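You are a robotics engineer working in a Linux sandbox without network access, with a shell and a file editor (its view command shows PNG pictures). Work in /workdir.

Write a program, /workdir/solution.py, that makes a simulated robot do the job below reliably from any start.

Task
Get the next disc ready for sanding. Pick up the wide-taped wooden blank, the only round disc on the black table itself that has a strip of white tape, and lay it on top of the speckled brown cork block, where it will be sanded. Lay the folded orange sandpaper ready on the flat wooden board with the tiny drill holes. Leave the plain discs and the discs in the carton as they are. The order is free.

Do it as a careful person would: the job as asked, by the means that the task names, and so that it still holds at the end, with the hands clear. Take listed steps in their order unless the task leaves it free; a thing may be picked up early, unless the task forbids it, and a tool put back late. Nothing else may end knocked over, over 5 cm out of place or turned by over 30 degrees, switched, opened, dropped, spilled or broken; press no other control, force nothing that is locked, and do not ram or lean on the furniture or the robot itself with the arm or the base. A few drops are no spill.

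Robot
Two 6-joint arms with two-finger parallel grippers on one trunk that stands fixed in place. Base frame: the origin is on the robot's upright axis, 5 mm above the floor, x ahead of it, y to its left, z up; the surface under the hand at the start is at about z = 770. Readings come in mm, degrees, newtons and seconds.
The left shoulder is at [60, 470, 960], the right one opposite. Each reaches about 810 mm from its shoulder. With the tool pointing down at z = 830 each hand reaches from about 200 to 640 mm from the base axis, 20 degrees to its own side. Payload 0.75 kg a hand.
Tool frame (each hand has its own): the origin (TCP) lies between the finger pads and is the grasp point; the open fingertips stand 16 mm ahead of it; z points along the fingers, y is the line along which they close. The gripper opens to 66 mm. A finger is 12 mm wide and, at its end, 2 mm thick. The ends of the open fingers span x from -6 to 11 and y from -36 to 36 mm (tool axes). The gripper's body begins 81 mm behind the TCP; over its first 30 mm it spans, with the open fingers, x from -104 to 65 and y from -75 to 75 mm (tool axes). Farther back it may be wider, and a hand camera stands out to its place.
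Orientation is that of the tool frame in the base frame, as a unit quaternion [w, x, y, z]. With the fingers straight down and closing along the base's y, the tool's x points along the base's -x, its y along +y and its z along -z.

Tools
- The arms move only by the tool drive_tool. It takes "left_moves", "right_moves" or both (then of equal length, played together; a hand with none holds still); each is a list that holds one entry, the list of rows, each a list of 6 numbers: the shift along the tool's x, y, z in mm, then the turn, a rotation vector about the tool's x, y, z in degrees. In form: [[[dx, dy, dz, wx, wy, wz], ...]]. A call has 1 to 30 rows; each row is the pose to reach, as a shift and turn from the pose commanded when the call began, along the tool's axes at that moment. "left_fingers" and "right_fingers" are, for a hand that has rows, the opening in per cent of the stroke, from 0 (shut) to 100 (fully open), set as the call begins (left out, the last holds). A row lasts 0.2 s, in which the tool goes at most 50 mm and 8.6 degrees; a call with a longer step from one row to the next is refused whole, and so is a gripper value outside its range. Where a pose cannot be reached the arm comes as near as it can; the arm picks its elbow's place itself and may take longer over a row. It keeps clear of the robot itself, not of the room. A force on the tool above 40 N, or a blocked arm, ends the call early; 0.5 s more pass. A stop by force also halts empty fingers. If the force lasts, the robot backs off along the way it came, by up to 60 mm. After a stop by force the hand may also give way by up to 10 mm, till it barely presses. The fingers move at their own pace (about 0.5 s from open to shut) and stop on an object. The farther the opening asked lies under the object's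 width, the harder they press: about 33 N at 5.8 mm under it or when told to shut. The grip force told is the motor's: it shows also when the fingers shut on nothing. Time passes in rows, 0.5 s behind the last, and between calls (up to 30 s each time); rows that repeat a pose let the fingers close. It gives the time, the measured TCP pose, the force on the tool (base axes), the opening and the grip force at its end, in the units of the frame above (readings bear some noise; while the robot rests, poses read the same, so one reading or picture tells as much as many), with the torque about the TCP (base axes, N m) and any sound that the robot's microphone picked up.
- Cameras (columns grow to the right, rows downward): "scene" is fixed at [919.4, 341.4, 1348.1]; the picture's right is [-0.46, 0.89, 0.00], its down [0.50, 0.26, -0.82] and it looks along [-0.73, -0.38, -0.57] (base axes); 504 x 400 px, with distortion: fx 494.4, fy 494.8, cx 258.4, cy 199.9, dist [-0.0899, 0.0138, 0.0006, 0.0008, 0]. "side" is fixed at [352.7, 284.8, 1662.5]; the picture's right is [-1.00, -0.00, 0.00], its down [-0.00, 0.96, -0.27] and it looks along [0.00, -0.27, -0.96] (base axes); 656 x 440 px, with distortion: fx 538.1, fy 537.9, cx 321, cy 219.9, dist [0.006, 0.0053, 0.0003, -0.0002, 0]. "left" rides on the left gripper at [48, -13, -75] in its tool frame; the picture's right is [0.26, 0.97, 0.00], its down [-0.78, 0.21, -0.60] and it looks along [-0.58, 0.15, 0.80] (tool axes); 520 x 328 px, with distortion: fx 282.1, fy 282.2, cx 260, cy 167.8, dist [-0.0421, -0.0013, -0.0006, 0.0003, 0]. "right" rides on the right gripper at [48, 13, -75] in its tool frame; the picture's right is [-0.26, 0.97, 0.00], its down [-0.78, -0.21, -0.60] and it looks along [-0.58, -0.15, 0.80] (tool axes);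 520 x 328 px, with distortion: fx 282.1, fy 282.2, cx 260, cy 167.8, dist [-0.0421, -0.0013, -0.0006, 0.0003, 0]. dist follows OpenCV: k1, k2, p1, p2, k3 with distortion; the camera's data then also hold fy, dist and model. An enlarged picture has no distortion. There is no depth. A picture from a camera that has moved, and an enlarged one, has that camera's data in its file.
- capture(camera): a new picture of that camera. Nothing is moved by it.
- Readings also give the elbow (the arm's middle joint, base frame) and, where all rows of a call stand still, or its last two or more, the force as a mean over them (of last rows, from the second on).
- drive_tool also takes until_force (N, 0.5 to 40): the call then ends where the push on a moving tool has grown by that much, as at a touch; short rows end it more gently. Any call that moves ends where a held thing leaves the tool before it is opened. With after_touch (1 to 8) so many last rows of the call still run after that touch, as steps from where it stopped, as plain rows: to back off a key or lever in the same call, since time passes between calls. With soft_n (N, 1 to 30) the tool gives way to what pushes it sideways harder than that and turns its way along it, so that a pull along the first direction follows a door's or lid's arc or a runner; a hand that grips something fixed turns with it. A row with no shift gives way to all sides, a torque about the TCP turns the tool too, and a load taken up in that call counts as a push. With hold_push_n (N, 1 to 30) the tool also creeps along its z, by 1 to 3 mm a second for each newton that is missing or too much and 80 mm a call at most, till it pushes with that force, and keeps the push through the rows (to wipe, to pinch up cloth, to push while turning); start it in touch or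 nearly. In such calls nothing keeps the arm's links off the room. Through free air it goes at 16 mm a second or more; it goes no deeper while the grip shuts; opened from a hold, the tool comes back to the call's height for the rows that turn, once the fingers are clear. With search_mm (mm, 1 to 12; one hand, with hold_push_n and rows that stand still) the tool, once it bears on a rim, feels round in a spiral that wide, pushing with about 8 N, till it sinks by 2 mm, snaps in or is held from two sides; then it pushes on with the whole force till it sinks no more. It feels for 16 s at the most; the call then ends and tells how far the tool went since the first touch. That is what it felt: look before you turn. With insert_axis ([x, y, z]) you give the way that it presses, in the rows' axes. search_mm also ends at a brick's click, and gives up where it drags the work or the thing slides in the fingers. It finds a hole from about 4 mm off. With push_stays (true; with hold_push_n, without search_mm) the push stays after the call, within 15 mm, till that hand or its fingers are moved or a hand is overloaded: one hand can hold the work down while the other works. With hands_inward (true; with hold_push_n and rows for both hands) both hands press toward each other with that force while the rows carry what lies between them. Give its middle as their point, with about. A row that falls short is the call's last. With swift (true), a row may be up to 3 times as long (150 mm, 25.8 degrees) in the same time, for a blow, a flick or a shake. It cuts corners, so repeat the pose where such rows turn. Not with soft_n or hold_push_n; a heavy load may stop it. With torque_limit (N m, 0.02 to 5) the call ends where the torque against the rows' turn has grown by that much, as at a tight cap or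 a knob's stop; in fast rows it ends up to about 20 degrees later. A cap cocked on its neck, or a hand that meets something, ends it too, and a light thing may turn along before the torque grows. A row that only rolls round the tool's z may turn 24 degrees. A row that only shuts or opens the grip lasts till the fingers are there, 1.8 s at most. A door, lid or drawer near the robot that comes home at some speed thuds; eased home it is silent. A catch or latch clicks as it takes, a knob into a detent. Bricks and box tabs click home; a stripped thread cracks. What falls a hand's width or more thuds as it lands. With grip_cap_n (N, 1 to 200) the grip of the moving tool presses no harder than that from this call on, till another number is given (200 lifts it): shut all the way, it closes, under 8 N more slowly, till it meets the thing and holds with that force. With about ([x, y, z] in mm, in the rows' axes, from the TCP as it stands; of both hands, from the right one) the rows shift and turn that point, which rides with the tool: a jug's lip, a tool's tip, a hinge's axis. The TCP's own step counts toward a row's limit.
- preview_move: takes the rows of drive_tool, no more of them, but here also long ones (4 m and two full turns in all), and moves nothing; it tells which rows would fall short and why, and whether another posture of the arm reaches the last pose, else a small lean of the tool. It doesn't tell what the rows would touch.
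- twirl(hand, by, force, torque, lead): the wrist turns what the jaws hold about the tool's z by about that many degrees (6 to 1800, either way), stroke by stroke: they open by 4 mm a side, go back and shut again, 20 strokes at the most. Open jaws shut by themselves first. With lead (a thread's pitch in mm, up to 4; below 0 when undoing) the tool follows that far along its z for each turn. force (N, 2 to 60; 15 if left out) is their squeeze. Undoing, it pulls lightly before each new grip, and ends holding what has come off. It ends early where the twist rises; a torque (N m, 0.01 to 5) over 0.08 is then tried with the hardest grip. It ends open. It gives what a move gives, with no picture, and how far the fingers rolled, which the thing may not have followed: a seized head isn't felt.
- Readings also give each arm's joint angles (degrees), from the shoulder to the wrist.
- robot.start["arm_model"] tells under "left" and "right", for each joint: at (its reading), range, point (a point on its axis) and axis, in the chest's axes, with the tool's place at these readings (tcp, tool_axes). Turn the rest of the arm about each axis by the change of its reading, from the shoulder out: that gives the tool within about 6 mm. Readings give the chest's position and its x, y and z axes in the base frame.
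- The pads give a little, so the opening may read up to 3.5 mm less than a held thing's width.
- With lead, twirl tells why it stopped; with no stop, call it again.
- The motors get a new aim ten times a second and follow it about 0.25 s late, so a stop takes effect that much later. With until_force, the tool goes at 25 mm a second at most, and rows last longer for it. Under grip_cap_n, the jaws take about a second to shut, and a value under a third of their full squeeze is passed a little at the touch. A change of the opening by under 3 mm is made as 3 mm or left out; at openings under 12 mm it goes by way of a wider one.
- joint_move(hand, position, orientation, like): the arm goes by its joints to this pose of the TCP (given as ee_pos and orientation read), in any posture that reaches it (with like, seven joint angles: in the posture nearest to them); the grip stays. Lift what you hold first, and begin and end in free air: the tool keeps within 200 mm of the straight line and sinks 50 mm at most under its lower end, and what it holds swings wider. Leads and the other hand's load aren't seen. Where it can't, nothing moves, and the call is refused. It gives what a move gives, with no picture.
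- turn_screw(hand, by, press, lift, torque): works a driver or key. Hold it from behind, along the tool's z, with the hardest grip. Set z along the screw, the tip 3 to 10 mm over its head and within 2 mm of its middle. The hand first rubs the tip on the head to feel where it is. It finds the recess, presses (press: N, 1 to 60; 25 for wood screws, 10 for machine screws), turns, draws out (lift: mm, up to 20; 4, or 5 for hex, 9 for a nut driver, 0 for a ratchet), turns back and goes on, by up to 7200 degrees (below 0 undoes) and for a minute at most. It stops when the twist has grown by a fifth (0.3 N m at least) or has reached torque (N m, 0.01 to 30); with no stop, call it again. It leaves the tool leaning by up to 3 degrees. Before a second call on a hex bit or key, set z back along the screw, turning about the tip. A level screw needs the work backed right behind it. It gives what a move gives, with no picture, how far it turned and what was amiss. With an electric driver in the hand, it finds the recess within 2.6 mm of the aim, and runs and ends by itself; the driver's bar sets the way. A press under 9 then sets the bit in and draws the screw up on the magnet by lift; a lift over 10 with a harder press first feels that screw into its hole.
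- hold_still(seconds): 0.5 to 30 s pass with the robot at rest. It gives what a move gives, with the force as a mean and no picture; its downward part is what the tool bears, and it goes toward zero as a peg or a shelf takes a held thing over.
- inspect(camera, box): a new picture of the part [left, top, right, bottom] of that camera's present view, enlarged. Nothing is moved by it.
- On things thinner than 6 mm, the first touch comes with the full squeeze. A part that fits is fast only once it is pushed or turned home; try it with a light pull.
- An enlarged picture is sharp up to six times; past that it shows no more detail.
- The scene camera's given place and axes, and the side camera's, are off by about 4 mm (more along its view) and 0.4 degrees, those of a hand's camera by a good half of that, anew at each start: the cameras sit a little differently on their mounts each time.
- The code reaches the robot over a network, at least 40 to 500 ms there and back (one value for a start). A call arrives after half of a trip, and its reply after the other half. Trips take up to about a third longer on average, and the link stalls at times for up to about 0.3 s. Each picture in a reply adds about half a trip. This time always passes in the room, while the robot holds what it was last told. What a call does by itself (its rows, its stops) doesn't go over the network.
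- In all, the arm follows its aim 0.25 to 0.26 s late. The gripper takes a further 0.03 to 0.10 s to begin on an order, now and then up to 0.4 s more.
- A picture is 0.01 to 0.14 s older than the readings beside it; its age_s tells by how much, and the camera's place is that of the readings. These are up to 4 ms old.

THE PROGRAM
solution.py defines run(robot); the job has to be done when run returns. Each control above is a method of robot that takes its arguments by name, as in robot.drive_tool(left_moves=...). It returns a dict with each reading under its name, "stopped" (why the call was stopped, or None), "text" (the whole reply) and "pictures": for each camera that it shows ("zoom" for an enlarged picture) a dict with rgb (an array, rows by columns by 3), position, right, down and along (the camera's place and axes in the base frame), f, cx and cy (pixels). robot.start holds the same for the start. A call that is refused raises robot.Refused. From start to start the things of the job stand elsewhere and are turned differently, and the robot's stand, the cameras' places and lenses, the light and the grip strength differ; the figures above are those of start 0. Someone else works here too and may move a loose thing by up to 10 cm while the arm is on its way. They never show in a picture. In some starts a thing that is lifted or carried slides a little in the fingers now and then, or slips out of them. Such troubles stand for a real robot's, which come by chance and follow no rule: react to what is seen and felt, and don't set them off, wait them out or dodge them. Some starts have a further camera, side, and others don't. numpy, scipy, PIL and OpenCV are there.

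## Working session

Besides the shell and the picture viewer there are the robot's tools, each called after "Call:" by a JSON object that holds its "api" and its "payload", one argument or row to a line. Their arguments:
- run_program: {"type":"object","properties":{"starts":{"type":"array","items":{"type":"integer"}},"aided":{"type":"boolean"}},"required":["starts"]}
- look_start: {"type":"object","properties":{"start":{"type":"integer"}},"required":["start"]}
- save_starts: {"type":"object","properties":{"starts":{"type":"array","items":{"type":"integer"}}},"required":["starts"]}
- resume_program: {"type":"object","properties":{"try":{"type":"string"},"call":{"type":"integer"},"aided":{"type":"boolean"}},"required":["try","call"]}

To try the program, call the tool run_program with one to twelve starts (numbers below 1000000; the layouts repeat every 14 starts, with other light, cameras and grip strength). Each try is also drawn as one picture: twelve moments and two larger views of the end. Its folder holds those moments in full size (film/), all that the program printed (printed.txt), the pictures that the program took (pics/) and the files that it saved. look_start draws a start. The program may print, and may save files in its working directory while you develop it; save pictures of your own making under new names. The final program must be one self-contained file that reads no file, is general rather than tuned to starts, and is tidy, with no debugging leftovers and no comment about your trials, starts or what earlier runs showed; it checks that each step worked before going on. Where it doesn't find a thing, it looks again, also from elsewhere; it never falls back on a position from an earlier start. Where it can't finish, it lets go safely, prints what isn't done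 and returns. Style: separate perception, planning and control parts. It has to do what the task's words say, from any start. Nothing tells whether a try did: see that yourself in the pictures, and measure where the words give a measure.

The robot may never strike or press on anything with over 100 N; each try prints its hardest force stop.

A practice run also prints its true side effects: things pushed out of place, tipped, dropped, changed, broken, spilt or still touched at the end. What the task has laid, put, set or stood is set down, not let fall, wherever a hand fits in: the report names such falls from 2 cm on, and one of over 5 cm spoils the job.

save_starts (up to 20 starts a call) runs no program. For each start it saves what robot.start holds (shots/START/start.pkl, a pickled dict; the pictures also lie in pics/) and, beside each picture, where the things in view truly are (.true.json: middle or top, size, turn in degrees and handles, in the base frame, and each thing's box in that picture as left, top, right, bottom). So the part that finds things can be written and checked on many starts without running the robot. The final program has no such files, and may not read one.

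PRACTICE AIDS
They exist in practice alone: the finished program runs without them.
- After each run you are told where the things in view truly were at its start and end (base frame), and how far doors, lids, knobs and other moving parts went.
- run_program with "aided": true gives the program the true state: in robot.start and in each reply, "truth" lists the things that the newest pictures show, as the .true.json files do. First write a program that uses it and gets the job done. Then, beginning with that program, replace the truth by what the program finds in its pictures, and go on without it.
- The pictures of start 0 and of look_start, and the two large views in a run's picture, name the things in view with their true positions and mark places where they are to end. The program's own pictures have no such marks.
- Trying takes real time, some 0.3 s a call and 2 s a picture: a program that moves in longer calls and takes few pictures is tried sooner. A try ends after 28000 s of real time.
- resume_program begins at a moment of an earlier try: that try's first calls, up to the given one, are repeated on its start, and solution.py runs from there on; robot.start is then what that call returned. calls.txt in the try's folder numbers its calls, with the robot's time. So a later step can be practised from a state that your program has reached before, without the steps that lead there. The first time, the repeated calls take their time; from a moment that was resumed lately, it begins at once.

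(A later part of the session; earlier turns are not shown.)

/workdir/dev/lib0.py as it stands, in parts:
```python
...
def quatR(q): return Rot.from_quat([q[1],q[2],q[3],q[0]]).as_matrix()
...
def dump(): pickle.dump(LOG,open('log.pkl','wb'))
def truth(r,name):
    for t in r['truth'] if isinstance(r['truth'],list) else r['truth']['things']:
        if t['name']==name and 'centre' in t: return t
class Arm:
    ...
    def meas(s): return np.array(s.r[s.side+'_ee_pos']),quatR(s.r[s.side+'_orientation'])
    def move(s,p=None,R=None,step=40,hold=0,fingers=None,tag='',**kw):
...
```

Call:
{"api": "run_program", "payload": {
  "starts": [0],
  "aided": true
}}

```text
start 0: the program ran to its end; ended at 37 s after 34 calls; force stops 0; side effects: none; picture: runs/002_start0/film.png
truly, at the start (base frame, mm): wide-taped wooden blank middle [384.0, 13.0, 771.0], turned -92.0 degrees; sanding block middle [403.0, 264.0, 785.0], turned -33.0 degrees; folded sandpaper middle [540.0, -79.0, 780.0], its own corners [[504.0, -59.0, 770.0], [506.0, -67.0, 801.0], [569.0, -56.0, 801.0], [567.0, -48.0, 770.0]], 53% lying open; scrap backing board top [406.0, -96.0, 788.0], turned 73.0 degrees; scrap backing board middle [406.0, -96.0, 779.0], turned 73.0 degrees; white tape strip middle [468.0, -251.0, 851.0], turned -24.0 degrees; narrow-taped wooden blank middle [471.0, -259.0, 847.0], turned -90.0 degrees; wooden key fob middle [435.0, -273.0, 835.0], turned -75.0 degrees; white tape strip middle [381.0, 15.0, 773.0], turned -88.0 degrees; wooden blank middle [477.0, -270.0, 841.0], turned -52.0 degrees; wooden blank middle [486.0, -264.0, 842.0], turned -19.0 degrees; wooden blank middle [517.0, -238.0, 845.0], turned 118.0 degrees; wooden blank middle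 [498.0, -251.0, 830.0], turned -33.0 degrees; shrink-wrapped fob pack middle [429.0, -273.0, 802.0], turned -90.0 degrees; wooden blank middle [498.0, -266.0, 841.0], turned 46.0 degrees; wooden blank middle [509.0, -258.0, 843.0], turned -15.0 degrees
truly, at the end (base frame, mm): wide-taped wooden blank middle [384.0, 13.0, 771.0], turned -92.0 degrees; sanding block middle [403.0, 264.0, 785.0], turned -33.0 degrees; folded sandpaper middle [540.0, -79.0, 780.0], its own corners [[504.0, -59.0, 770.0], [506.0, -67.0, 801.0], [569.0, -56.0, 801.0], [567.0, -48.0, 770.0]], 53% lying open; scrap backing board top [406.0, -96.0, 788.0], turned 73.0 degrees; white tape strip middle [381.0, 15.0, 773.0], turned -88.0 degrees; wooden blank middle [523.0, -30.0, 771.0], turned -72.0 degrees; sanded wooden disc middle [547.0, 121.0, 776.0], turned -93.0 degrees; sanded wooden disc middle [528.0, 145.0, 775.0], turned -92.0 degrees; scrap backing board middle [406.0, -96.0, 779.0], turned 73.0 degrees; sanded wooden disc middle [523.0, 162.0, 771.0], turned -92.0 degrees; sanded wooden disc middle [546.0, 167.0, 782.0], turned -92.0 degrees; sanded wooden disc middle [530.0, 175.0, 778.0], turned -92.0 degrees; sanded wooden disc middle [597.0, 126.0, 771.0], turned -92.0 degrees; sanded wooden disc middle [586.0, 151.0, 778.0], turned -92.0 degrees; sanded wooden disc middle [539.0, 193.0, 774.0], turned -92.0 degrees; sanded wooden disc middle [588.0, 178.0, 774.0], turned -92.0 degrees
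, 14.4] M [0.74, 0.39, 0.14] w 65.9 0.4 stop None []
down left t 25.8 cmd [384. 113. 779.] err [ 2.2 -3.1  7. ] rerr [-0.46 -0.46  0.34] F [0.7, -0.4, 9.4] M [0.16, -0.14, 0.16] w 65.9 0.0 stop None []
down left t 27.1 cmd [384. 113. 785.] err [ 1.9 -2.8  1. ] rerr [-0.46 -0.46  0.  ] F [-3.0, 2.9, 2.3] M [-0.11, -0.37, 0.01] w 65.6 0.1 stop None []
down left t 28.3 cmd [384. 113. 791.] err [ 0.3 -0.8 -5. ] rerr [ 0.23  0.23 -0.11] F [4.6, -5.3, -2.0] M [-0.29, -0.28, -0.08] w 65.9 0.1 stop None []
down left t 29.6 cmd [384. 113. 800.] err [ -3.    2.5 -13.7] rerr [ 1.15  1.03 -0.11] F [2.3, -4.0, -7.3] M [-0.22, -0.34, -0.09] w 65.9 0.0 stop None []
down left t 30.8 cmd [384. 113. 830.] err [ -3.8   3.5 -16.5] rerr [ 1.49  1.37 -0.11] F [-3.5, 2.2, -8.5] M [-0.31, -0.28, -0.04] w 65.9 0.0 stop None []
until left t 32.6 cmd [384. 113. 770.] err [ 1.  -1.7 43.3] rerr [ 0.    0.11 -0.11] F [2.8, -2.4, -1.1] M [-0.25, -0.32, -0.08] w 65.9 0.2 stop stopped in row 6 (left hand): the force on the tool changed by as much as was asked; the commanded pose now lies on the row's line, as far along as the tool got []
clock: 32.6
left_ee_pos: [385.0, 111.3, 813.3]
left_orientation: [-0.001, 0.001, 1.0, 0.0]
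left_wrist_force: [2.8, -2.4, -1.1]
left_moment: [-0.25, -0.32, -0.08]
left_grip_width: 65.9
left_finger_force: 0.2
left_joint angles: [47.8, 36.5, 0.0, 84.2, 0.1, 59.5, 47.6]
left_elbow: [211.9, 302.1, 1166.1]
right_ee_pos: [302.9, -297.1, 1048.8]
right_orientation: [-0.004, 0.002, 1.0, 0.001]
right_wrist_force: [2.1, 0.0, 2.7]
right_moment: [-0.2, 0.38, 0.05]
right_grip_width: 65.9
right_finger_force: 0.2
right_joint angles: [35.2, -11.2, 0.0, 104.5, 0.4, 87.1, 35.3]
right_elbow: [60.0, -470.0, 1266.1]
left joints allow a turn about the tool's z of: [220.0, -120.0]
chest position: [-0.2, -0.0, 959.9]
chest axes: [[1.0, 0.0, 0.0], [0.0, 1.0, 0.0], [0.0, 0.0, 1.0]]
stopped in row 6 (left hand): the force on the tool changed by as much as was asked; the commanded pose now lies on the row's line, as far along as the tool got
still left t 33.9 cmd [385.  111.3 813.3] err [0. 0. 0.] rerr [ 0.11 -0.   -0.  ] F [1.9, -3.5, -1.5] M [-0.24, -0.32, -0.08] w 65.9 0.0 stop None []
up left t 35.5 cmd [385.  111.3 913.3] err [ -3.3   3.4 -15.1] rerr [1.49 1.26 0.11] F [-0.7, 2.2, -9.0] M [-0.27, -0.33, 0.01] w 65.9 0.0 stop None []
sp left t 36.8 cmd [540. -49. 900.] err [-84.9  85.3   9.2] rerr [0.   0.11 0.11] F [-8.3, 9.5, -0.4] M [-0.13, -0.19, 0.03] w 65.9 0.0 stop None []
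```

```bash
cd /workdir; ls runs/002_start0 runs/002_start0/pics; cut -c1-400 runs/002_start0/printed.txt; cat runs/002_start0/calls.txt | cut -c1-200 | head -20
```

```text
runs/002_start0:
calls.txt
film
film.png
log.pkl
pics
printed.txt
solution.py

runs/002_start0/pics:
000_left.json
000_left.png
000_right.json
000_right.png
000_scene.json
000_scene.png
000_side.json
000_side.png
001_zoom.json
001_zoom.png
002_zoom.json
002_zoom.png
008_left.json
008_left.png
010_left.json
010_left.png
011_zoom.json
011_zoom.png
012_zoom.json
012_zoom.png
040_left.json
040_left.png
<class 'list'> [{'name': 'wide-taped wooden blank', 'centre': [384.0, 13.0, 771.0], 'size': [50.0, 50.0, 3.0], 'yaw': -92.0, 'tilt': 0, 'foot_top_z': [770.0, 773.0]}, {'name': 'sanding block', 'centre': [403.0, 264.0, 785.0], 'size': [110.0, 62.0, 30.0], 'yaw': -33.0, 'tilt': 0, 'foot_top_z': [770.0, 800.0]}, {'name': 'folded sandpaper', 'centre': [540.0, -79.0, 780.0], 'corners': [[576.0, -96.0, 
['Refused', 'start']
4.89 times; it has an f, cx and cy of its own (396, 504, 3) {'position': array([ 919.4,  341.4, 1348.1]), 'right': array([-0.4573,  0.8893,  0.    ]), 'down': array([ 0.5044,  0.2594, -0.8236]), 'along': array([-0.7324, -0.3766, -0.5672]), 'f': 2419.2, 'cx': 839.9, 'cy': -335.4, 'age_s': 0.041}
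1.45 times; it has an f, cx and cy of its own (396, 504, 3)
park right t 2.3 cmd [ 300. -300. 1050.] err [ 3.5  3.3 -1. ] rerr [ 0.23  0.46 -0.23] F [10.8, 9.0, 3.2] M [0.18, -0.32, -0.03] w 65.9 0.0 stop None []
clock: 2.3
left_ee_pos: [309.6, 171.5, 1058.0]
left_orientation: [-0.004, 0.0, 1.0, 0.004]
left_wrist_force: [-2.7, 2.0, -2.4]
left_moment: [-0.13, -0.23, -0.01]
left_grip_width: 65.9
left_finger_force: 0.1
left_joint angles: [50.1, 6.2, 0.0, 82.7, 0.0, 91.8, 50.0]
left_elbow: [118.9, 400.1, 1252.0]
right_ee_pos: [303.5, -296.7, 1049.0]
right_orientation: [-0.004, 0.002, 1.0, 0.002]
right_wrist_force: [10.8, 9.0, 3.2]
right_moment: [0.18, -0.32, -0.03]
right_grip_width: 65.9
right_finger_force: 0.0
right_joint angles: [35.1, -11.1, 0.0, 104.4, 0.5, 87.1, 35.3]
right_elbow: [61.0, -469.9, 1266.0]
right joints allow a turn about the tool's z of: [140.0, -210.0]
chest position: [-0.2, -0.0, 959.9]
chest axes: [[1.0, 0.0, 0.0], [0.0, 1.0, 0.0], [0.0, 0.0, 1.0]]
a left t 4.2 cmd [384.  13. 950.] err [1.4 1.6 0.4] rerr [0.23 0.   0.11] F [-18.2, 26.3, -8.7] M [-0.22, -0.31, -0.05] w 65.9 0.0 stop None []
a2 left t 5.4 cmd [384.  13. 950.] err [2.2 1.  0.2] rerr [ 0.11 -0.11  0.11] F [-18.8, 28.2, -8.5] M [-0.28, -0.31, -0.02] w 65.9 0.1 stop None []
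b left t 6.5 cmd [384.  13. 880.] err [ 4.2 -1.8  9.4] rerr [-0.34 -0.34  0.11] F [4.0, -6.1, 5.8] M [0.31, 0.13, 0.0] w 65.9 0.1 stop None []
c left t 7.7 cmd [384.  13. 830.] err [ 4.5 -2.   8.3] rerr [-0.34 -0.34  0.11] F [4.4, -5.0, 5.4] M [0.32, 0.11, -0.03] w 65.9 0.0 stop None []
taken
(327, 520, 3)
(327, 520, 3)
d left t 9.6 cmd [384. 113. 830.] err [ -1.   -1.6 -12.6] rerr [1.15 1.15 0.11] F [13.5, -15.3, -4.3] M [0.3, 0.15, -0.02] w 65.9 0.1 stop None []
down left t 10.9 cmd [384. 113. 815.] err [ 0.5 -1.8 -2.1] rerr [0.34 0.34 0.11] F [8.3, -9.3, 0.6] M [0.36, 0.22, -0.02] w 65.9 0.0 stop None []
down left t 12.1 cmd [384. 113. 805.] err [ 2.2 -3.8  5.6] rerr [-0.46 -0.34  0.11] F [2.9, -3.4, 5.9] M [0.36, 0.22, -0.01] w 65.9 0.0 stop None []
down left t 13.4 cmd [384. 113. 800.] err [ 2.6 -4.1  6.8] rerr [-0.46 -0.34  0.11] F [3.4, -4.9, 5.7] M [0.31, 0.2, -0.02] w 65.9 0.1 stop None []
down left t 14.6 cmd [384. 113. 797.] err [ 3.  -4.   6.3] rerr [-0.46 -0.34  0.11] F [1.6, -4.9, 4.7] M [0.36, 0.26, 0.0] w 65.9 0.1 stop None []
down left t 15.9 cmd [384. 113. 794.] err [ 2.  -3.4  5.8] rerr [-0.23 -0.34  0.11] F [1.1, -2.3, 5.8] M [0.36, 0.22, -0.04] w 65.9 0.0 stop None []
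down left t 17.1 cmd [384. 113. 791.] err [ 2.4 -3.6  6.7] rerr [-0.34 -0.46  0.11] F [3.6, -3.9, 5.7] M [0.34, 0.21, -0.03] w 65.9 0.0 stop None []
down left t 18.3 cmd [384. 113. 788.] err [ 2.  -3.   6.3] rerr [-0.46 -0.46  0.11] F [3.0, -4.5, 5.6] M [0.33, 0.22, -0.03] w 65.9 0.1 stop None []
down left t 19.6 cmd [384. 113. 785.] err [ 2.  -3.4  6. ] rerr [-0.46 -0.46  0.11] F [3.3, -3.5, 6.3] M [0.34, 0.21, -0.03] w 65.9 0.0 stop None []
down left t 20.8 cmd [384. 113. 782.] err [ 2.  -3.1  6.1] rerr [-0.46 -0.46  0.11] F [2.7, -2.6, 5.3] M [0.35, 0.22, -0.04] w 65.9 0.0 stop None []
down left t 22.1 cmd [384. 113. 779.] err [ 2.  -3.1  7.1] rerr [-0.46 -0.46  0.11] F [2.3, -2.1, 6.9] M [0.37, 0.26, 0.01] w 65.9 0.1 stop None []
down left t 23.3 cmd [384. 113. 776.] err [ 2.  -3.1 10.1] rerr [-0.46 -0.46  0.11] F [2.6, -1.8, 9.2] M [0.5, 0.31, 0.06] w 65.9 0.1 stop None []
down left t 24.6 cmd [384. 113. 773.] err [ 2.2 -3.1 13. ] rerr [-0.46 -0.46  0.34] F [3.0, -1.9, 14.4] M [0.74, 0.39, 0.14] w 65.9 0.4 stop None []
down left t 25.8 cmd [384. 113. 779.] err [ 2.2 -3.1  7. ] rerr [-0.46 -0.46  0.34] F [0.7, -0.4, 9.4] M [0.16, -0.14, 0.16] w 65.9 0.0 stop None []
down left t 27.1 cmd [384. 113. 785.] err [ 1.9 -2.8  1. ] rerr [-0.46 -0.46  0.  ] F [-3.0, 2.9, 2.3] M [-0.11, -0.37, 0.01] w 65.6 0.1 stop None []
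down left t 28.3 cmd [384. 113. 791.] err [ 0.3 -0.8 -5. ] rerr [ 0.23  0.23 -0.11] F [4.6, -5.3, -2.0] M [-0.29, -0.28, -0.08] w 65.9 0.1 stop None []
down left t 29.6 cmd [384. 113. 800.] err [ -3.    2.5 -13.7] rerr [ 1.15  1.03 -0.11] F [2.3, -4.0, -7.3] M [-0.22, -0.34, -0.09] w 65.9 0.0 stop None []
down left t 30.8 cmd [384. 113. 830.] err [ -3.8   3.5 -16.5] rerr [ 1.49  1.37 -0.11] F [-3.5, 2.2, -8.5] M [-0.31, -0.28, -0.04] w 65.9 0.0 stop None []
until left t 32.6 cmd [384. 113. 770.] err [ 1.  -1.7 43.3] rerr [ 0.    0.11 -0.11] F [2.8, -2.4, -1.1] M [-0.25, -0.32, -0.08] w 65.9 0.2 stop stopped in row 6 (left hand): the force on the tool changed by as much as was asked; the commanded pose now lies on the row's line, as far along as the tool got []
clock: 32.6
left_ee_pos: [385.0, 111.3, 813.3]
left_orientation: [-0.001, 0.001, 1.0, 0.0]
left_wrist_force: [2.8, -2.4, -1.1]
left_moment: [-0.25, -0.32, -0.08]
left_grip_width: 65.9
left_finger_force: 0.2
left_joint angles: [47.8, 36.5, 0.0, 84.2, 0.1, 59.5, 47.6]
left_elbow: [211.9, 302.1, 1166.1]
right_ee_pos: [302.9, -297.1, 1048.8]
right_orientation: [-0.004, 0.002, 1.0, 0.001]
right_wrist_force: [2.1, 0.0, 2.7]
right_moment: [-0.2, 0.38, 0.05]
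right_grip_width: 65.9
right_finger_force: 0.2
right_joint angles: [35.2, -11.2, 0.0, 104.5, 0.4, 87.1, 35.3]
right_elbow: [60.0, -470.0, 1266.1]
left joints allow a turn about the tool's z of: [220.0, -120.0]
chest position: [-0.2, -0.0, 959.9]
chest axes: [[1.0, 0.0, 0.0], [0.0, 1.0, 0.0], [0.0, 0.0, 1.0]]
stopped in row 6 (left hand): the force on the tool changed by as much as was asked; the commanded pose now lies on the row's line, as far along as the tool got
still left t 33.9 cmd [385.  111.3 813.3] err [0. 0. 0.] rerr [ 0.11 -0.   -0.  ] F [1.9, -3.5, -1.5] M [-0.24, -0.32, -0.08] w 65.9 0.0 stop None []
up left t 35.5 cmd [385.  111.3 913.3] err [ -3.3   3.4 -15.1] rerr [1.49 1.26 0.11] F [-0.7, 2.2, -9.0] M [-0.27, -0.33, 0.01] w 65.9 0.0 stop None []
sp left t 36.8 cmd [540. -49. 900.] err [-84.9  85.3   9.2] rerr [0.   0.11 0.11] F [-8.3, 9.5, -0.4] M [-0.13, -0.19, 0.03] w 65.9 0.0 stop None []
1 0.1 s inspect
2 0.3 s inspect
3 2.3 s drive_tool
4 4.2 s drive_tool
5 5.4 s drive_tool
6 6.5 s drive_tool
7 6.6 s capture
8 7.7 s drive_tool
9 7.9 s capture
10 8.1 s inspect
11 8.2 s inspect
12 9.6 s drive_tool
13 10.9 s drive_tool
14 12.1 s drive_tool
15 13.4 s drive_tool
16 14.6 s drive_tool
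17 15.9 s drive_tool
18 17.1 s drive_tool
19 18.3 s drive_tool
20 19.6 s drive_tool
```

View /workdir/runs/002_start0/film.png

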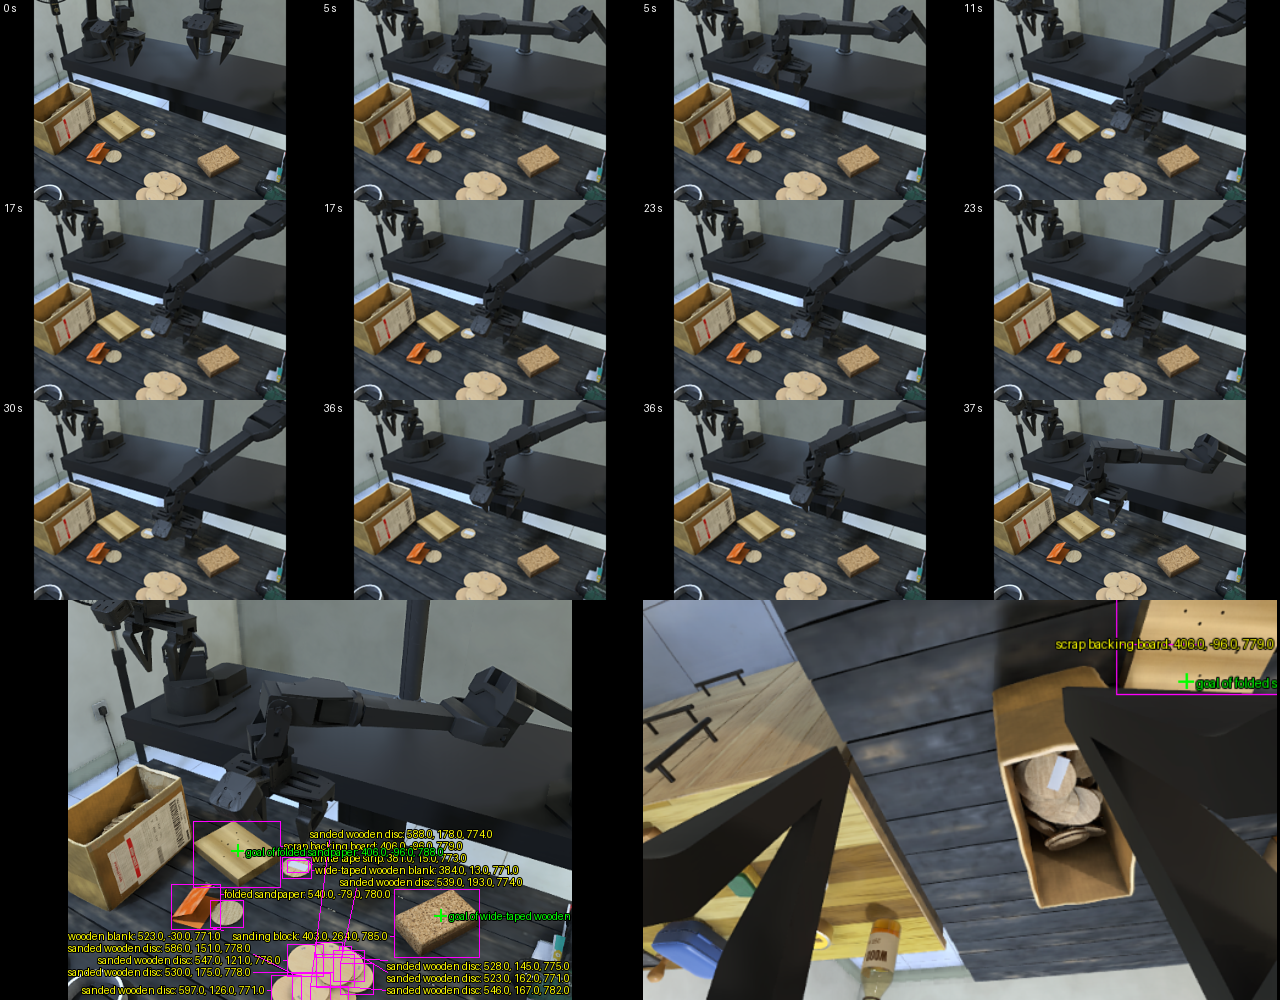

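```bash
cd /workdir; cat > dev/mont.py <<'E'
import sys,cv2,numpy as np
def mont(ims,out,cols=3,labels=None):
    h=max(i.shape[0] for i in ims); w=max(i.shape[1] for i in ims)
    rows=(len(ims)+cols-1)//cols
    M=np.zeros((rows*h,cols*w,3),np.uint8)
    for k,i in enumerate(ims):
        if i.ndim==2: i=cv2.cvtColor(i,cv2.COLOR_GRAY2BGR)
        M[k//cols*h:k//cols*h+i.shape[0],k%cols*w:k%cols*w+i.shape[1]]=i
        if labels: cv2.putText(M,str(labels[k]),(k%cols*w+3,k//cols*h+14),0,0.5,(0,255,255),1)
    cv2.imwrite(out,M)
if __name__=='__main__':
    fs=sys.argv[3:]
    mont([cv2.imread(f) for f in fs],sys.argv[1],int(sys.argv[2]),[f.split('/')[-1] for f in fs])
E
python3 dev/mont.py dev/m.png 3 runs/002_start0/pics/0{01,02,08,10,11,12}*.png; python3 -c "
import pickle
L=pickle.load(open('runs/002_start0/log.pkl','rb'))
print(L[-2][1]['text']); print(L[-2][1].keys()); print(L[-1][1].keys()); print(L[-1][1]['truth'])"
```

```text
clock: 36.8
left_ee_pos: [455.1, 36.3, 909.2]
left_orientation: [-0.001, -0.001, 1.0, 0.0]
left_wrist_force: [-8.3, 9.5, -0.4]
left_moment: [-0.13, -0.19, 0.03]
left_grip_width: 65.9
left_finger_force: 0.0
left_joint angles: [47.6, 62.8, 0.0, 14.7, 0.1, 102.6, 47.7]
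left_elbow: [258.2, 253.1, 1044.0]
left hand out of reach, approached as far as the arm can: row 3 (row 3: the arm is stretched; short by 8.0 mm and 0.0 degrees)
right_ee_pos: [302.9, -297.1, 1048.8]
right_orientation: [-0.004, 0.002, 1.0, 0.001]
right_wrist_force: [1.4, 0.2, 2.0]
right_moment: [-0.22, 0.38, 0.02]
right_grip_width: 65.9
right_finger_force: 0.0
right_joint angles: [35.2, -11.2, 0.0, 104.5, 0.4, 87.1, 35.3]
right_elbow: [60.0, -470.0, 1266.1]
left joints allow a turn about the tool's z of: [220.0, -120.0]
chest position: [-0.2, -0.0, 959.9]
chest axes: [[1.0, 0.0, 0.0], [0.0, 1.0, 0.0], [0.0, 0.0, 1.0]]
dict_keys(['stopped', 'text', 'clock', 'left_ee_pos', 'left_orientation', 'left_wrist_force', 'left_moment', 'left_grip_width', 'left_finger_force', 'left_joint angles', 'left_elbow', 'left hand out of reach, approached as far as the arm can', 'right_ee_pos', 'right_orientation', 'right_wrist_force', 'right_moment', 'right_grip_width', 'right_finger_force', 'right_joint angles', 'right_elbow', "left joints allow a turn about the tool's z of", 'chest position', 'chest axes', 'truth', 'pictures'])
dict_keys(['stopped', 'text', 'taken', 'truth', 'pictures'])
[{'name': 'wide-taped wooden blank', 'centre': [384.0, 13.0, 771.0], 'size': [50.0, 50.0, 3.0], 'yaw': -92.0, 'tilt': 0, 'foot_top_z': [770.0, 773.0]}, {'name': 'sanding block', 'centre': [403.0, 264.0, 785.0], 'size': [110.0, 62.0, 30.0], 'yaw': -33.0, 'tilt': 0, 'foot_top_z': [770.0, 800.0]}, {'name': 'folded sandpaper', 'centre': [540.0, -79.0, 780.0], 'corners': [[576.0, -96.0, 774.0], [567.0, -48.0, 770.0], [504.0, -59.0, 770.0], [513.0, -107.0, 774.0]], 'top_z': 801.0, 'own_corners': [[504.0, -59.0, 770.0], [506.0, -67.0, 801.0], [569.0, -56.0, 801.0], [567.0, -48.0, 770.0]], 'lies_open': 0.53}, {'name':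 'scrap backing board', 'top': [406.0, -96.0, 788.0], 'size': [120.0, 80.0], 'yaw': 73.0}, {'name': 'white tape strip', 'centre': [381.0, 15.0, 773.0], 'size': [34.0, 15.0, 0.0], 'yaw': -88.0, 'tilt': 0, 'foot_top_z': [773.0, 773.0]}, {'name': 'wooden blank', 'centre': [523.0, -30.0, 771.0], 'size': [50.0, 50.0, 3.0], 'yaw': -72.0, 'tilt': 0, 'foot_top_z': [770.0, 773.0]}, {'name': 'sanded wooden disc', 'centre': [547.0, 121.0, 776.0], 'size': [50.0, 50.0, 3.0], 'yaw': -93.0, 'tilt': 11, 'foot_top_z': [768.0, 784.0]}, {'name': 'sanded wooden disc', 'centre': [528.0, 145.0, 775.0], 'size': [50.0, 50.0, 3.0], 'yaw': -92.0, 'tilt': 2, 'foot_top_z': [772.0, 777.0]}, {'name': 'scrap backing board', 'centre': [406.0, -96.0, 779.0], 'size': [130.0, 90.0, 18.0], 'yaw': 73.0, 'tilt': 0, 'foot_top_z': [770.0, 788.0]}, {'name': 'sanded wooden disc', 'centre': [523.0, 162.0, 771.0], 'size': [50.0, 50.0, 3.0], 'yaw': -92.0, 'tilt': 0, 'foot_top_z': [770.0, 773.0]}, {'name': 'sanded wooden disc', 'centre': [546.0, 167.0, 782.0], 'size': [50.0, 50.0, 3.0], 'yaw': -92.0, 'tilt': 3, 'foot_top_z': [778.0, 785.0]}, {'name': 'sanded wooden disc', 'centre': [530.0, 175.0, 778.0], 'size': [50.0, 50.0, 3.0], 'yaw': -92.0, 'tilt': 2, 'foot_top_z': [776.0, 781.0]}, {'name': 'sanded wooden disc', 'centre': [597.0, 126.0, 771.0], 'size': [50.0, 50.0, 3.0], 'yaw': -92.0, 'tilt': 0, 'foot_top_z': [770.0, 773.0]}, {'name': 'sanded wooden disc', 'centre': [586.0, 151.0, 778.0], 'size': [50.0, 50.0, 3.0], 'yaw': -92.0, 'tilt': 1, 'foot_top_z': [776.0, 780.0]}, {'name': 'sanded wooden disc', 'centre': [539.0, 193.0, 774.0], 'size': [50.0, 50.0, 3.0], 'yaw': -92.0, 'tilt': 0, 'foot_top_z': [773.0, 776.0]}, {'name': 'sanded wooden disc', 'centre': [588.0, 178.0, 774.0], 'size': [50.0, 50.0, 3.0], 'yaw': -92.0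, 'tilt': 0, 'foot_top_z': [773.0, 776.0]}]
```

View /workdir/dev/m.png

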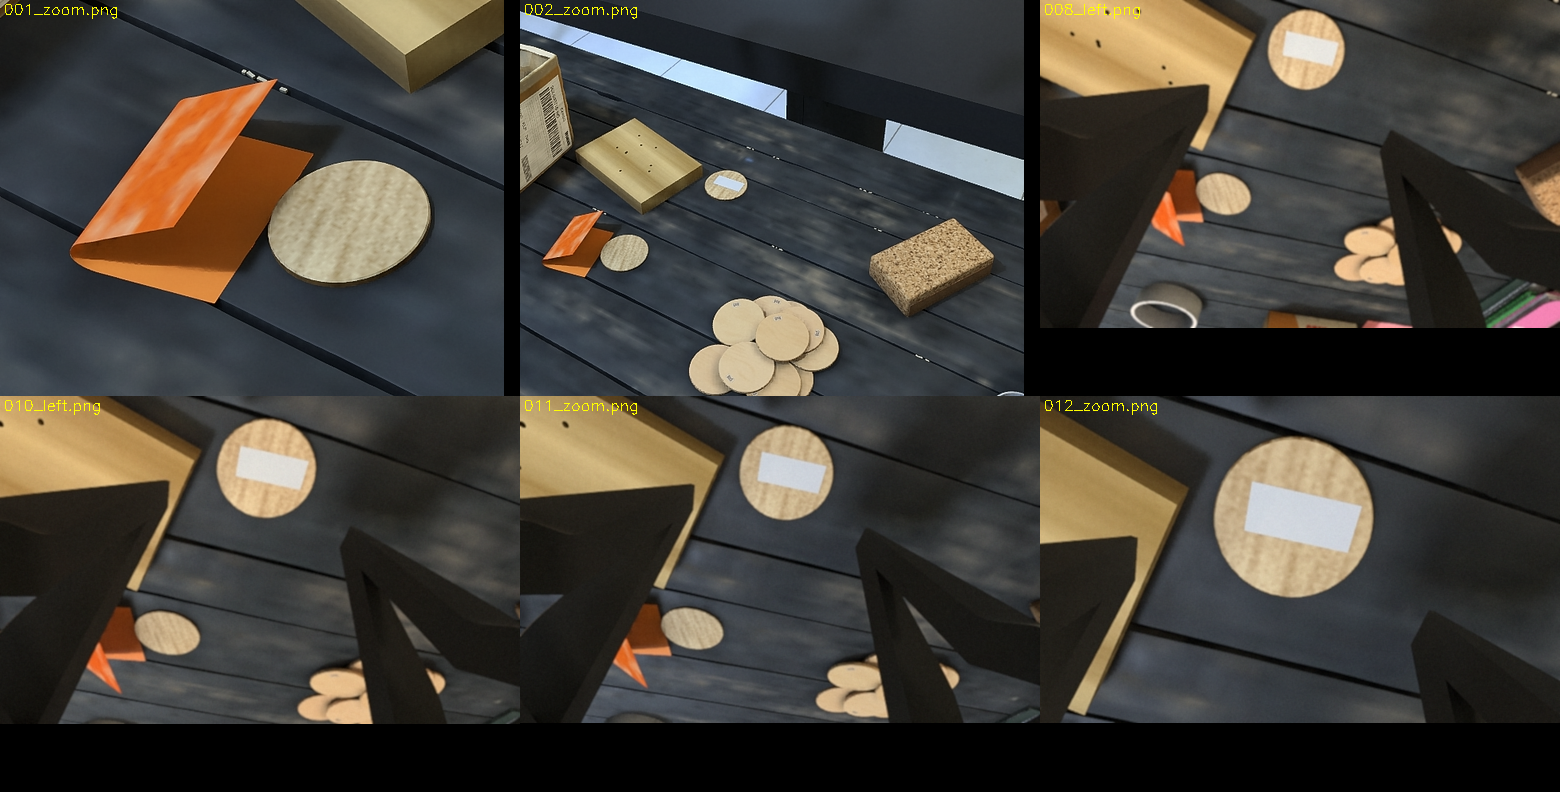

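```bash
cd /workdir; cat > dev/kin0.py <<'E'
class Kin:
    def __init__(s,start,side):
        m=start['arm_model'][side]; k=[0,1,3,4,5,6]
        C=np.array(start['chest axes']).T; o=np.array(start['chest position'])
        s.q0=np.array(m['at'])[k]; s.lim=np.array(m['range'])[k]
        s.pt=np.array(m['point'])[k]@C.T+o; ax=np.array(m['axis'])[k]@C.T; s.ax=ax/np.linalg.norm(ax,axis=1)[:,None]
        s.p0=C@m['tcp']+o; s.R0=Rot.from_matrix(C@np.array(m['tool_axes']).T).as_matrix()
    def chain(s,q):
        R=np.eye(3); t=np.zeros(3); P=[];A=[]
        Rs=Rot.from_rotvec(s.ax*np.radians(q-s.q0)[:,None]).as_matrix()
        for i in range(6):
            P.append(R@s.pt[i]+t); A.append(R@s.ax[i])
            t=t+R@(s.pt[i]-Rs[i]@s.pt[i]); R=R@Rs[i]
        return R@s.p0+t,R@s.R0,np.array(P),np.array(A)
    def fk(s,q): return s.chain(q)[:2]
    def ik(s,p,R,q):
        q=np.array(q,float)
        for _ in range(60):
            p1,R1,P,A=s.chain(q)
            e=np.r_[p-p1,200*Rot.from_matrix(R@R1.T).as_rotvec()]
            if np.linalg.norm(e)<0.02: return q
            J=np.vstack([np.cross(A,p1-P).T,200*A.T])
            d=np.degrees(np.linalg.solve(J.T@J+25*np.eye(6),J.T@e))
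            q=np.clip(q+d*min(1,20/np.abs(d).max()),s.lim[:,0],s.lim[:,1])
        return None
def jq(r,side): return np.array(r[side+'_joint angles'])[[0,1,3,4,5,6]]
E
cat dev/lib0.py dev/kin0.py > dev/base0.py; cd dev; python3 - <<'E'
from base0 import *
np.set_printoptions(suppress=True,linewidth=200)
L=pickle.load(open('../runs/002_start0/log.pkl','rb'))
st=L[0][1]; K={s:Kin(st,s) for s in('left','right')}
for tag,r,kw in L:
    if 'side' in kw:
        s=kw['side']; q=jq(r,s); p,R=K[s].fk(q); qc=K[s].ik(kw['p'],kw['R'],q)
        print(tag,s,q,(p-r[s+'_ee_pos']).round(1),Rot.from_matrix(R@quatR(r[s+'_orientation']).T).as_rotvec(degrees=True).round(2),None if qc is None else (qc-q).round(2))
E
```

```text
park right [ 35.1 -11.1 104.4   0.5  87.1  35.3] [-0.1  0.1 -0.3] [-0.06  0.11 -0.02] [ 0.16 -1.13  0.88 -0.47 -0.11 -0.06]
a left [54.5 47.7 36.2 -0.1 96.3 54.5] [-0.3  0.2 -0.5] [-0.01 -0.01 -0.04] [ 0.15  0.08 -0.17  0.14 -0.08  0.09]
a2 left [54.5 48.  35.7 -0.1 96.4 54.5] [-0.5 -0.1 -0.7] [ 0.03  0.04 -0.04] [ 0.15 -0.22  0.32  0.14 -0.18  0.09]
b left [54.5 48.3 46.7 -0.1 84.6 54.6] [-0.6  0.1 -0.3] [ 0.08 -0.02  0.04] [ 0.15 -0.33  2.37  0.14 -1.61 -0.02]
c left [54.4 50.8 51.7 -0.1 77.  54.6] [0.4 0.1 0.4] [-0.   -0.07  0.13] [ 0.25 -0.14  1.96  0.14 -1.3  -0.03]
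d left [48.  36.7 82.8  0.  62.2 48. ] [-0.5  0.3  0. ] [ 0.12 -0.05 -0.05] [-0.25 -2.2   1.31  0.04 -0.78 -0.33]
down left [47.9 36.6 84.   0.1 59.8 47.9] [-0.7 -0.  -0.1] [-0.1  -0.06 -0.  ] [-0.14 -0.65  0.72 -0.06 -0.44 -0.23]
down left [47.8 36.8 84.2  0.1 58.5 47.9] [ 0.1  0.5 -0.4] [0.03 0.03 0.1 ] [-0.05  0.17  0.84 -0.06 -0.48 -0.23]
down left [47.8 37.2 84.3  0.1 57.9 47.9] [-0.   0.5 -0.5] [-0.04 -0.04  0.1 ] [-0.05  0.29  0.88 -0.06 -0.54 -0.23]
down left [47.8 37.6 84.3  0.1 57.6 47.9] [-0.5  0.4 -0.3] [0.03 0.03 0.1 ] [-0.05  0.21  0.95 -0.06 -0.63 -0.23]
down left [47.8 37.9 84.5  0.1 57.2 47.9] [ 0.1  0.3 -0.3] [-0.12  0.09  0.1 ] [-0.05  0.23  0.82 -0.06 -0.62 -0.23]
down left [47.8 38.1 84.6  0.1 56.8 47.9] [-0.2  0.4 -0.3] [-0.08  0.14  0.1 ] [-0.05  0.35  0.78 -0.06 -0.61 -0.23]
down left [47.8 38.3 84.9  0.1 56.2 47.9] [-0.1  0.   0.1] [-0.04  0.07  0.1 ] [-0.05  0.48  0.54 -0.06 -0.39 -0.23]
down left [47.8 38.7 84.9  0.1 55.8 47.9] [0.1 0.3 0. ] [-0.04  0.07  0.1 ] [-0.05  0.41  0.59 -0.06 -0.37 -0.23]
down left [47.8 39.  85.   0.1 55.4 47.9] [ 0.   0.1 -0. ] [-0.04  0.07  0.1 ] [-0.05  0.44  0.54 -0.06 -0.35 -0.23]
down left [47.8 39.2 85.1  0.1 55.1 47.9] [-0.1  0.2 -0.2] [-0.04  0.07  0.1 ] [-0.05  0.58  0.48 -0.06 -0.43 -0.23]
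down left [47.8 39.2 85.1  0.1 55.1 47.9] [-0.1  0.2 -0.2] [-0.04  0.07  0.1 ] [-0.05  0.92  0.51 -0.06 -0.8  -0.23]
down left [47.8 39.2 85.1  0.1 55.  48.1] [-0.1 -0.  -0.1] [-0.11  0.    0.08] [-0.05  1.26  0.54 -0.06 -1.07 -0.43]
down left [47.8 39.2 85.1  0.1 55.  48.1] [-0.1 -0.  -0.1] [-0.11  0.    0.08] [-0.05  0.58  0.48 -0.06 -0.33 -0.43]
down left [47.8 39.2 85.1  0.1 55.2 47.7] [-0.3  0.2 -0.1] [0.04 0.14 0.02] [-0.05 -0.09  0.39 -0.06  0.23 -0.03]
down left [47.8 39.2 85.1  0.1 56.  47.6] [-0.5  0.2 -0.1] [-0.06 -0.01  0.03] [-0.05 -0.75  0.28 -0.06  0.19  0.07]
down left [47.8 39.2 85.1  0.1 57.3 47.6] [-0.3  0.3 -0.3] [-0.02  0.06  0.03] [-0.05 -1.71  0.08 -0.06  0.06  0.07]
down left [47.8 36.5 84.1  0.1 61.5 47.6] [-0.  -0.1 -0.2] [0.01 0.06 0.03] [-0.05 -2.    0.01 -0.06 -0.08  0.07]
until left [47.8 36.5 84.2  0.1 59.5 47.6] [-0.5  0.4 -0.6] [0.09 0.04 0.03] [-0.05  4.3   1.46 -0.06 -5.94  0.07]
still left [47.8 36.5 84.2  0.1 59.5 47.6] [-0.5  0.4 -0.6] [-0.02  0.04  0.03] [-0.03 -0.01 -0.12  0.04  0.03 -0.08]
up left [47.8 29.9 78.   0.1 74.1 47.8] [ 0.1 -0.2  0.2] [-0.07 -0.01  0.09] [-0.03 -1.3  -0.8   0.03  0.2  -0.24]
sp left [ 47.6  62.8  14.7   0.1 102.6  47.7] [0.1 0.4 0. ] [ 0.01 -0.02  0.03] None
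```

```bash
cd /workdir; cat >> dev/base0.py <<'E'
def proj(c,P):
    d=np.atleast_2d(P)-c['position']; z=d@c['along']; x=d@c['right']/z; y=d@c['down']/z
    if 'dist' in c:
        k1,k2,p1,p2,k3=c['dist']; r2=x*x+y*y; g=1+k1*r2+k2*r2**2+k3*r2**3
        x,y=x*g+2*p1*x*y+p2*(r2+2*x*x),y*g+p1*(r2+2*y*y)+2*p2*x*y
    return np.c_[c['f']*x+c['cx'],c.get('fy',c['f'])*y+c['cy']]
def zoom(robot,cam,P,rad,tag='zoom'):
    c=robot.start['pictures'][cam]; u=proj(c,P)[0]; h,w=c['rgb'].shape[:2]
    r=rad*c['f']/((np.array(P)-c['position'])@c['along'])
    box=[max(0,u[0]-r*w/h),max(0,u[1]-r),min(w,u[0]+r*w/h),min(h,u[1]+r)]
    return rec(tag,robot.inspect(camera=cam,box=[int(b) for b in box]),cam=cam)
def unit(v): return np.array(v,float)/np.linalg.norm(v)
E
cp dev/base0.py solution.py; cat >> solution.py <<'E'
def run(robot):
    r=robot.start; rec('start',r)
    t=truth(r,'folded sandpaper'); oc=np.array(t['own_corners']); bd=np.array(truth(r,'scrap backing board')['centre'])
    ex=unit(oc[3]-oc[0]); F=np.c_[ex,np.cross([0,0,1],ex),[0,0,1]]
    n=F@[0,-np.sin(np.radians(33)),np.cos(np.radians(33))]
    e,a=np.radians([40,-62]); z=F@[np.cos(e)*np.cos(a),np.cos(e)*np.sin(a),-np.sin(e)]
    y=unit(n-z*(n@z)); x=np.cross(y,z)
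    if x[2]>0: x,y=-x,-y
    R=np.c_[x,y,z]; g=oc[1]*0.6+oc[2]*0.4+z*3
    L=Arm(robot,'left'); Rr=Arm(robot,'right')
    Rr.move([300,-330,1050],DOWN,tag='park')
    def shot(tag,P):
        zz=zoom(robot,'scene',P,75,tag); rec(tag,robot.capture(camera='left'),cam='left',arm=L.r); print('   ',truth(zz,'folded sandpaper'))
    def servo(p,tag,**kw):
        off=L.p-L.meas()[0]
        L.move(p+off,tag=tag,hold=2,step=10,**kw)
        for _ in range(3):
            err=p-L.meas()[0]
            if np.linalg.norm(err)<2.5: break
            L.move(L.p+err,tag=tag+'+',hold=2)
    L.move(g-z*70+[0,0,60],R,tag='pre',hold=2,fingers=60)
    shot('pre',g)
    servo(g-z*50,'pre2'); shot('pre2',g)
    servo(g-z*25,'pre3'); shot('pre3',g)
    servo(g,'in'); shot('in',g)
    L.move(fingers=0,hold=4,tag='close'); shot('closed',g)
    servo(g+[0,0,45],'lift'); shot('lift',g+[0,0,30])
    c=np.array(t['centre']); d=bd-c; d[2]=45
    servo(g+d,'carry'); shot('carry',g+d)
    d[2]=28
    servo(g+d,'low'); shot('low',g+d)
    d[2]=20
    servo(g+d,'low'); shot('low',g+d)
    L.move(fingers=40,hold=4,tag='open'); shot('open',g+d)
    servo(g+d-z*50,'out'); shot('out',g+d)
    L.move(L.p+[0,0,100],tag='up')
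    dump()
E
```

```text
(no output)
```

Call:
{"api": "run_program", "payload": {
  "starts": [0],
  "aided": true
}}

```text
start 0: the program ran to its end; ended at 40 s after 42 calls; force stops 0; side effects: none; picture: runs/003_start0/film.png
truly, at the start (base frame, mm): wide-taped wooden blank middle [384.0, 13.0, 771.0], turned -92.0 degrees; sanding block middle [403.0, 264.0, 785.0], turned -33.0 degrees; folded sandpaper middle [540.0, -79.0, 780.0], its own corners [[504.0, -59.0, 770.0], [506.0, -67.0, 801.0], [569.0, -56.0, 801.0], [567.0, -48.0, 770.0]], 53% lying open; scrap backing board top [406.0, -96.0, 788.0], turned 73.0 degrees; scrap backing board middle [406.0, -96.0, 779.0], turned 73.0 degrees; white tape strip middle [468.0, -251.0, 851.0], turned -24.0 degrees; narrow-taped wooden blank middle [471.0, -259.0, 847.0], turned -90.0 degrees; wooden key fob middle [435.0, -273.0, 835.0], turned -75.0 degrees; white tape strip middle [381.0, 15.0, 773.0], turned -88.0 degrees; wooden blank middle [477.0, -270.0, 841.0], turned -52.0 degrees; wooden blank middle [486.0, -264.0, 842.0], turned -19.0 degrees; wooden blank middle [517.0, -238.0, 845.0], turned 118.0 degrees; wooden blank middle [498.0, -251.0, 830.0], turned -33.0 degrees; shrink-wrapped fob pack middle [429.0, -273.0, 802.0], turned -90.0 degrees; wooden blank middle [498.0, -266.0, 841.0], turned 46.0 degrees; wooden blank middle [509.0, -258.0, 843.0], turned -15.0 degrees
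truly, at the end (base frame, mm): wide-taped wooden blank middle [384.0, 13.0, 771.0], turned -92.0 degrees; sanding block middle [403.0, 264.0, 785.0], turned -33.0 degrees; folded sandpaper middle [399.0, -82.0, 798.0], its own corners [[362.0, -63.0, 788.0], [364.0, -71.0, 819.0], [427.0, -59.0, 819.0], [425.0, -50.0, 788.0]], 53% lying open; scrap backing board top [406.0, -96.0, 788.0], turned 73.0 degrees; scrap backing board middle [406.0, -96.0, 779.0], turned 73.0 degrees; white tape strip middle [381.0, 15.0, 773.0], turned -88.0 degrees; wooden blank middle [520.0, -21.0, 771.0], turned -75.0 degrees; white tape strip middle [468.0, -251.0, 851.0], turned -24.0 degrees; narrow-taped wooden blank middle [471.0, -259.0, 847.0], turned -90.0 degrees; wooden blank middle [517.0, -238.0, 845.0], turned 118.0 degrees; wooden key fob middle [435.0, -273.0, 835.0], turned -75.0 degrees; wooden blank middle [486.0, -264.0, 842.0], turned -19.0 degrees; wooden blank middle [498.0, -251.0, 830.0], turned -33.0 degrees; wooden blank middle [477.0, -270.0, 841.0], turned -52.0 degrees; open carton middle [506.0, -247.0, 837.0], turned -90.0 degrees; wooden blank middle [509.0, -258.0, 843.0], turned -15.0 degrees
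pen': 0.54}
low left t 27.7 cmd [394.8 -81.  819.8] err [ 3.3 -0.5  7.3] rerr [-0.31 -0.52  0.33] F [-0.1, -1.8, 3.2] M [0.25, -0.05, 0.34] w 1.3 33.3 stop None []
    {'name': 'folded sandpaper', 'centre': [406.0, -90.0, 802.0], 'corners': [[441.0, -104.0, 792.0], [431.0, -56.0, 791.0], [368.0, -70.0, 793.0], [379.0, -118.0, 794.0]], 'top_z': 829.0, 'own_corners': [[368.0, -70.0, 793.0], [372.0, -84.0, 829.0], [435.0, -70.0, 827.0], [431.0, -56.0, 791.0]], 'lies_open': 0.54}
low left t 29.4 cmd [395.3 -80.9 811.8] err [ 2.4 -0.4  5.4] rerr [-0.33 -0.41  0.29] F [-1.3, 1.0, 4.2] M [0.2, -0.13, 0.37] w 1.3 33.1 stop None []
    {'name': 'folded sandpaper', 'centre': [407.0, -94.0, 797.0], 'corners': [[442.0, -110.0, 792.0], [433.0, -63.0, 788.0], [370.0, -75.0, 788.0], [380.0, -123.0, 792.0]], 'top_z': 818.0, 'own_corners': [[370.0, -75.0, 788.0], [372.0, -82.0, 818.0], [434.0, -69.0, 815.0], [433.0, -63.0, 788.0]], 'lies_open': 0.53}
open left t 32.0 cmd [395.3 -80.9 811.8] err [2.6 0.2 4.9] rerr [-0.08 -0.41  0.45] F [1.4, 1.5, 0.5] M [-0.2, 0.18, -0.23] w 26.2 0.1 stop None []
    {'name': 'folded sandpaper', 'centre': [407.0, -95.0, 798.0], 'corners': [[442.0, -111.0, 792.0], [433.0, -63.0, 788.0], [370.0, -75.0, 788.0], [379.0, -123.0, 792.0]], 'top_z': 819.0, 'own_corners': [[370.0, -75.0, 788.0], [372.0, -84.0, 819.0], [435.0, -71.0, 819.0], [433.0, -63.0, 788.0]], 'lies_open': 0.53}
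out left t 34.7 cmd [372.5 -51.4 846.3] err [  2.2   2.9 -16.1] rerr [1.24 0.37 0.15] F [8.3, -12.2, -11.3] M [-0.04, 0.04, 0.09] w 26.2 0.0 stop None []
out+ left t 36.0 cmd [372.9 -54.1 867.3] err [ -1.3   6.1 -21.8] rerr [1.87 1.01 0.14] F [2.0, 1.1, -5.9] M [-0.25, 0.09, -0.25] w 26.2 0.0 stop None []
out+ left t 37.2 cmd [376.3 -57.3 873. ] err [ -3.2   4.1 -21. ] rerr [ 1.96  1.   -0.23] F [1.1, 2.6, -5.7] M [-0.25, 0.06, -0.27] w 26.2 0.1 stop None []
out+ left t 38.4 cmd [378.3 -55.3 872.2] err [ -2.9   3.6 -20.1] rerr [1.89 0.96 0.04] F [1.9, -3.2, -4.3] M [0.09, 0.03, 0.15] w 26.2 0.0 stop None []
    {'name': 'folded sandpaper', 'centre': [399.0, -82.0, 798.0], 'corners': [[434.0, -98.0, 792.0], [425.0, -50.0, 788.0], [362.0, -63.0, 788.0], [371.0, -110.0, 792.0]], 'top_z': 819.0, 'own_corners': [[362.0, -63.0, 788.0], [364.0, -71.0, 819.0], [427.0, -59.0, 819.0], [425.0, -50.0, 788.0]], 'lies_open': 0.53}
up left t 40.1 cmd [378.3 -55.3 972.2] err [ -1.6   1.3 -22.9] rerr [ 1.94  0.88 -0.16] F [-2.1, 2.0, -8.5] M [-0.25, -0.13, -0.12] w 26.2 0.2 stop None []
```

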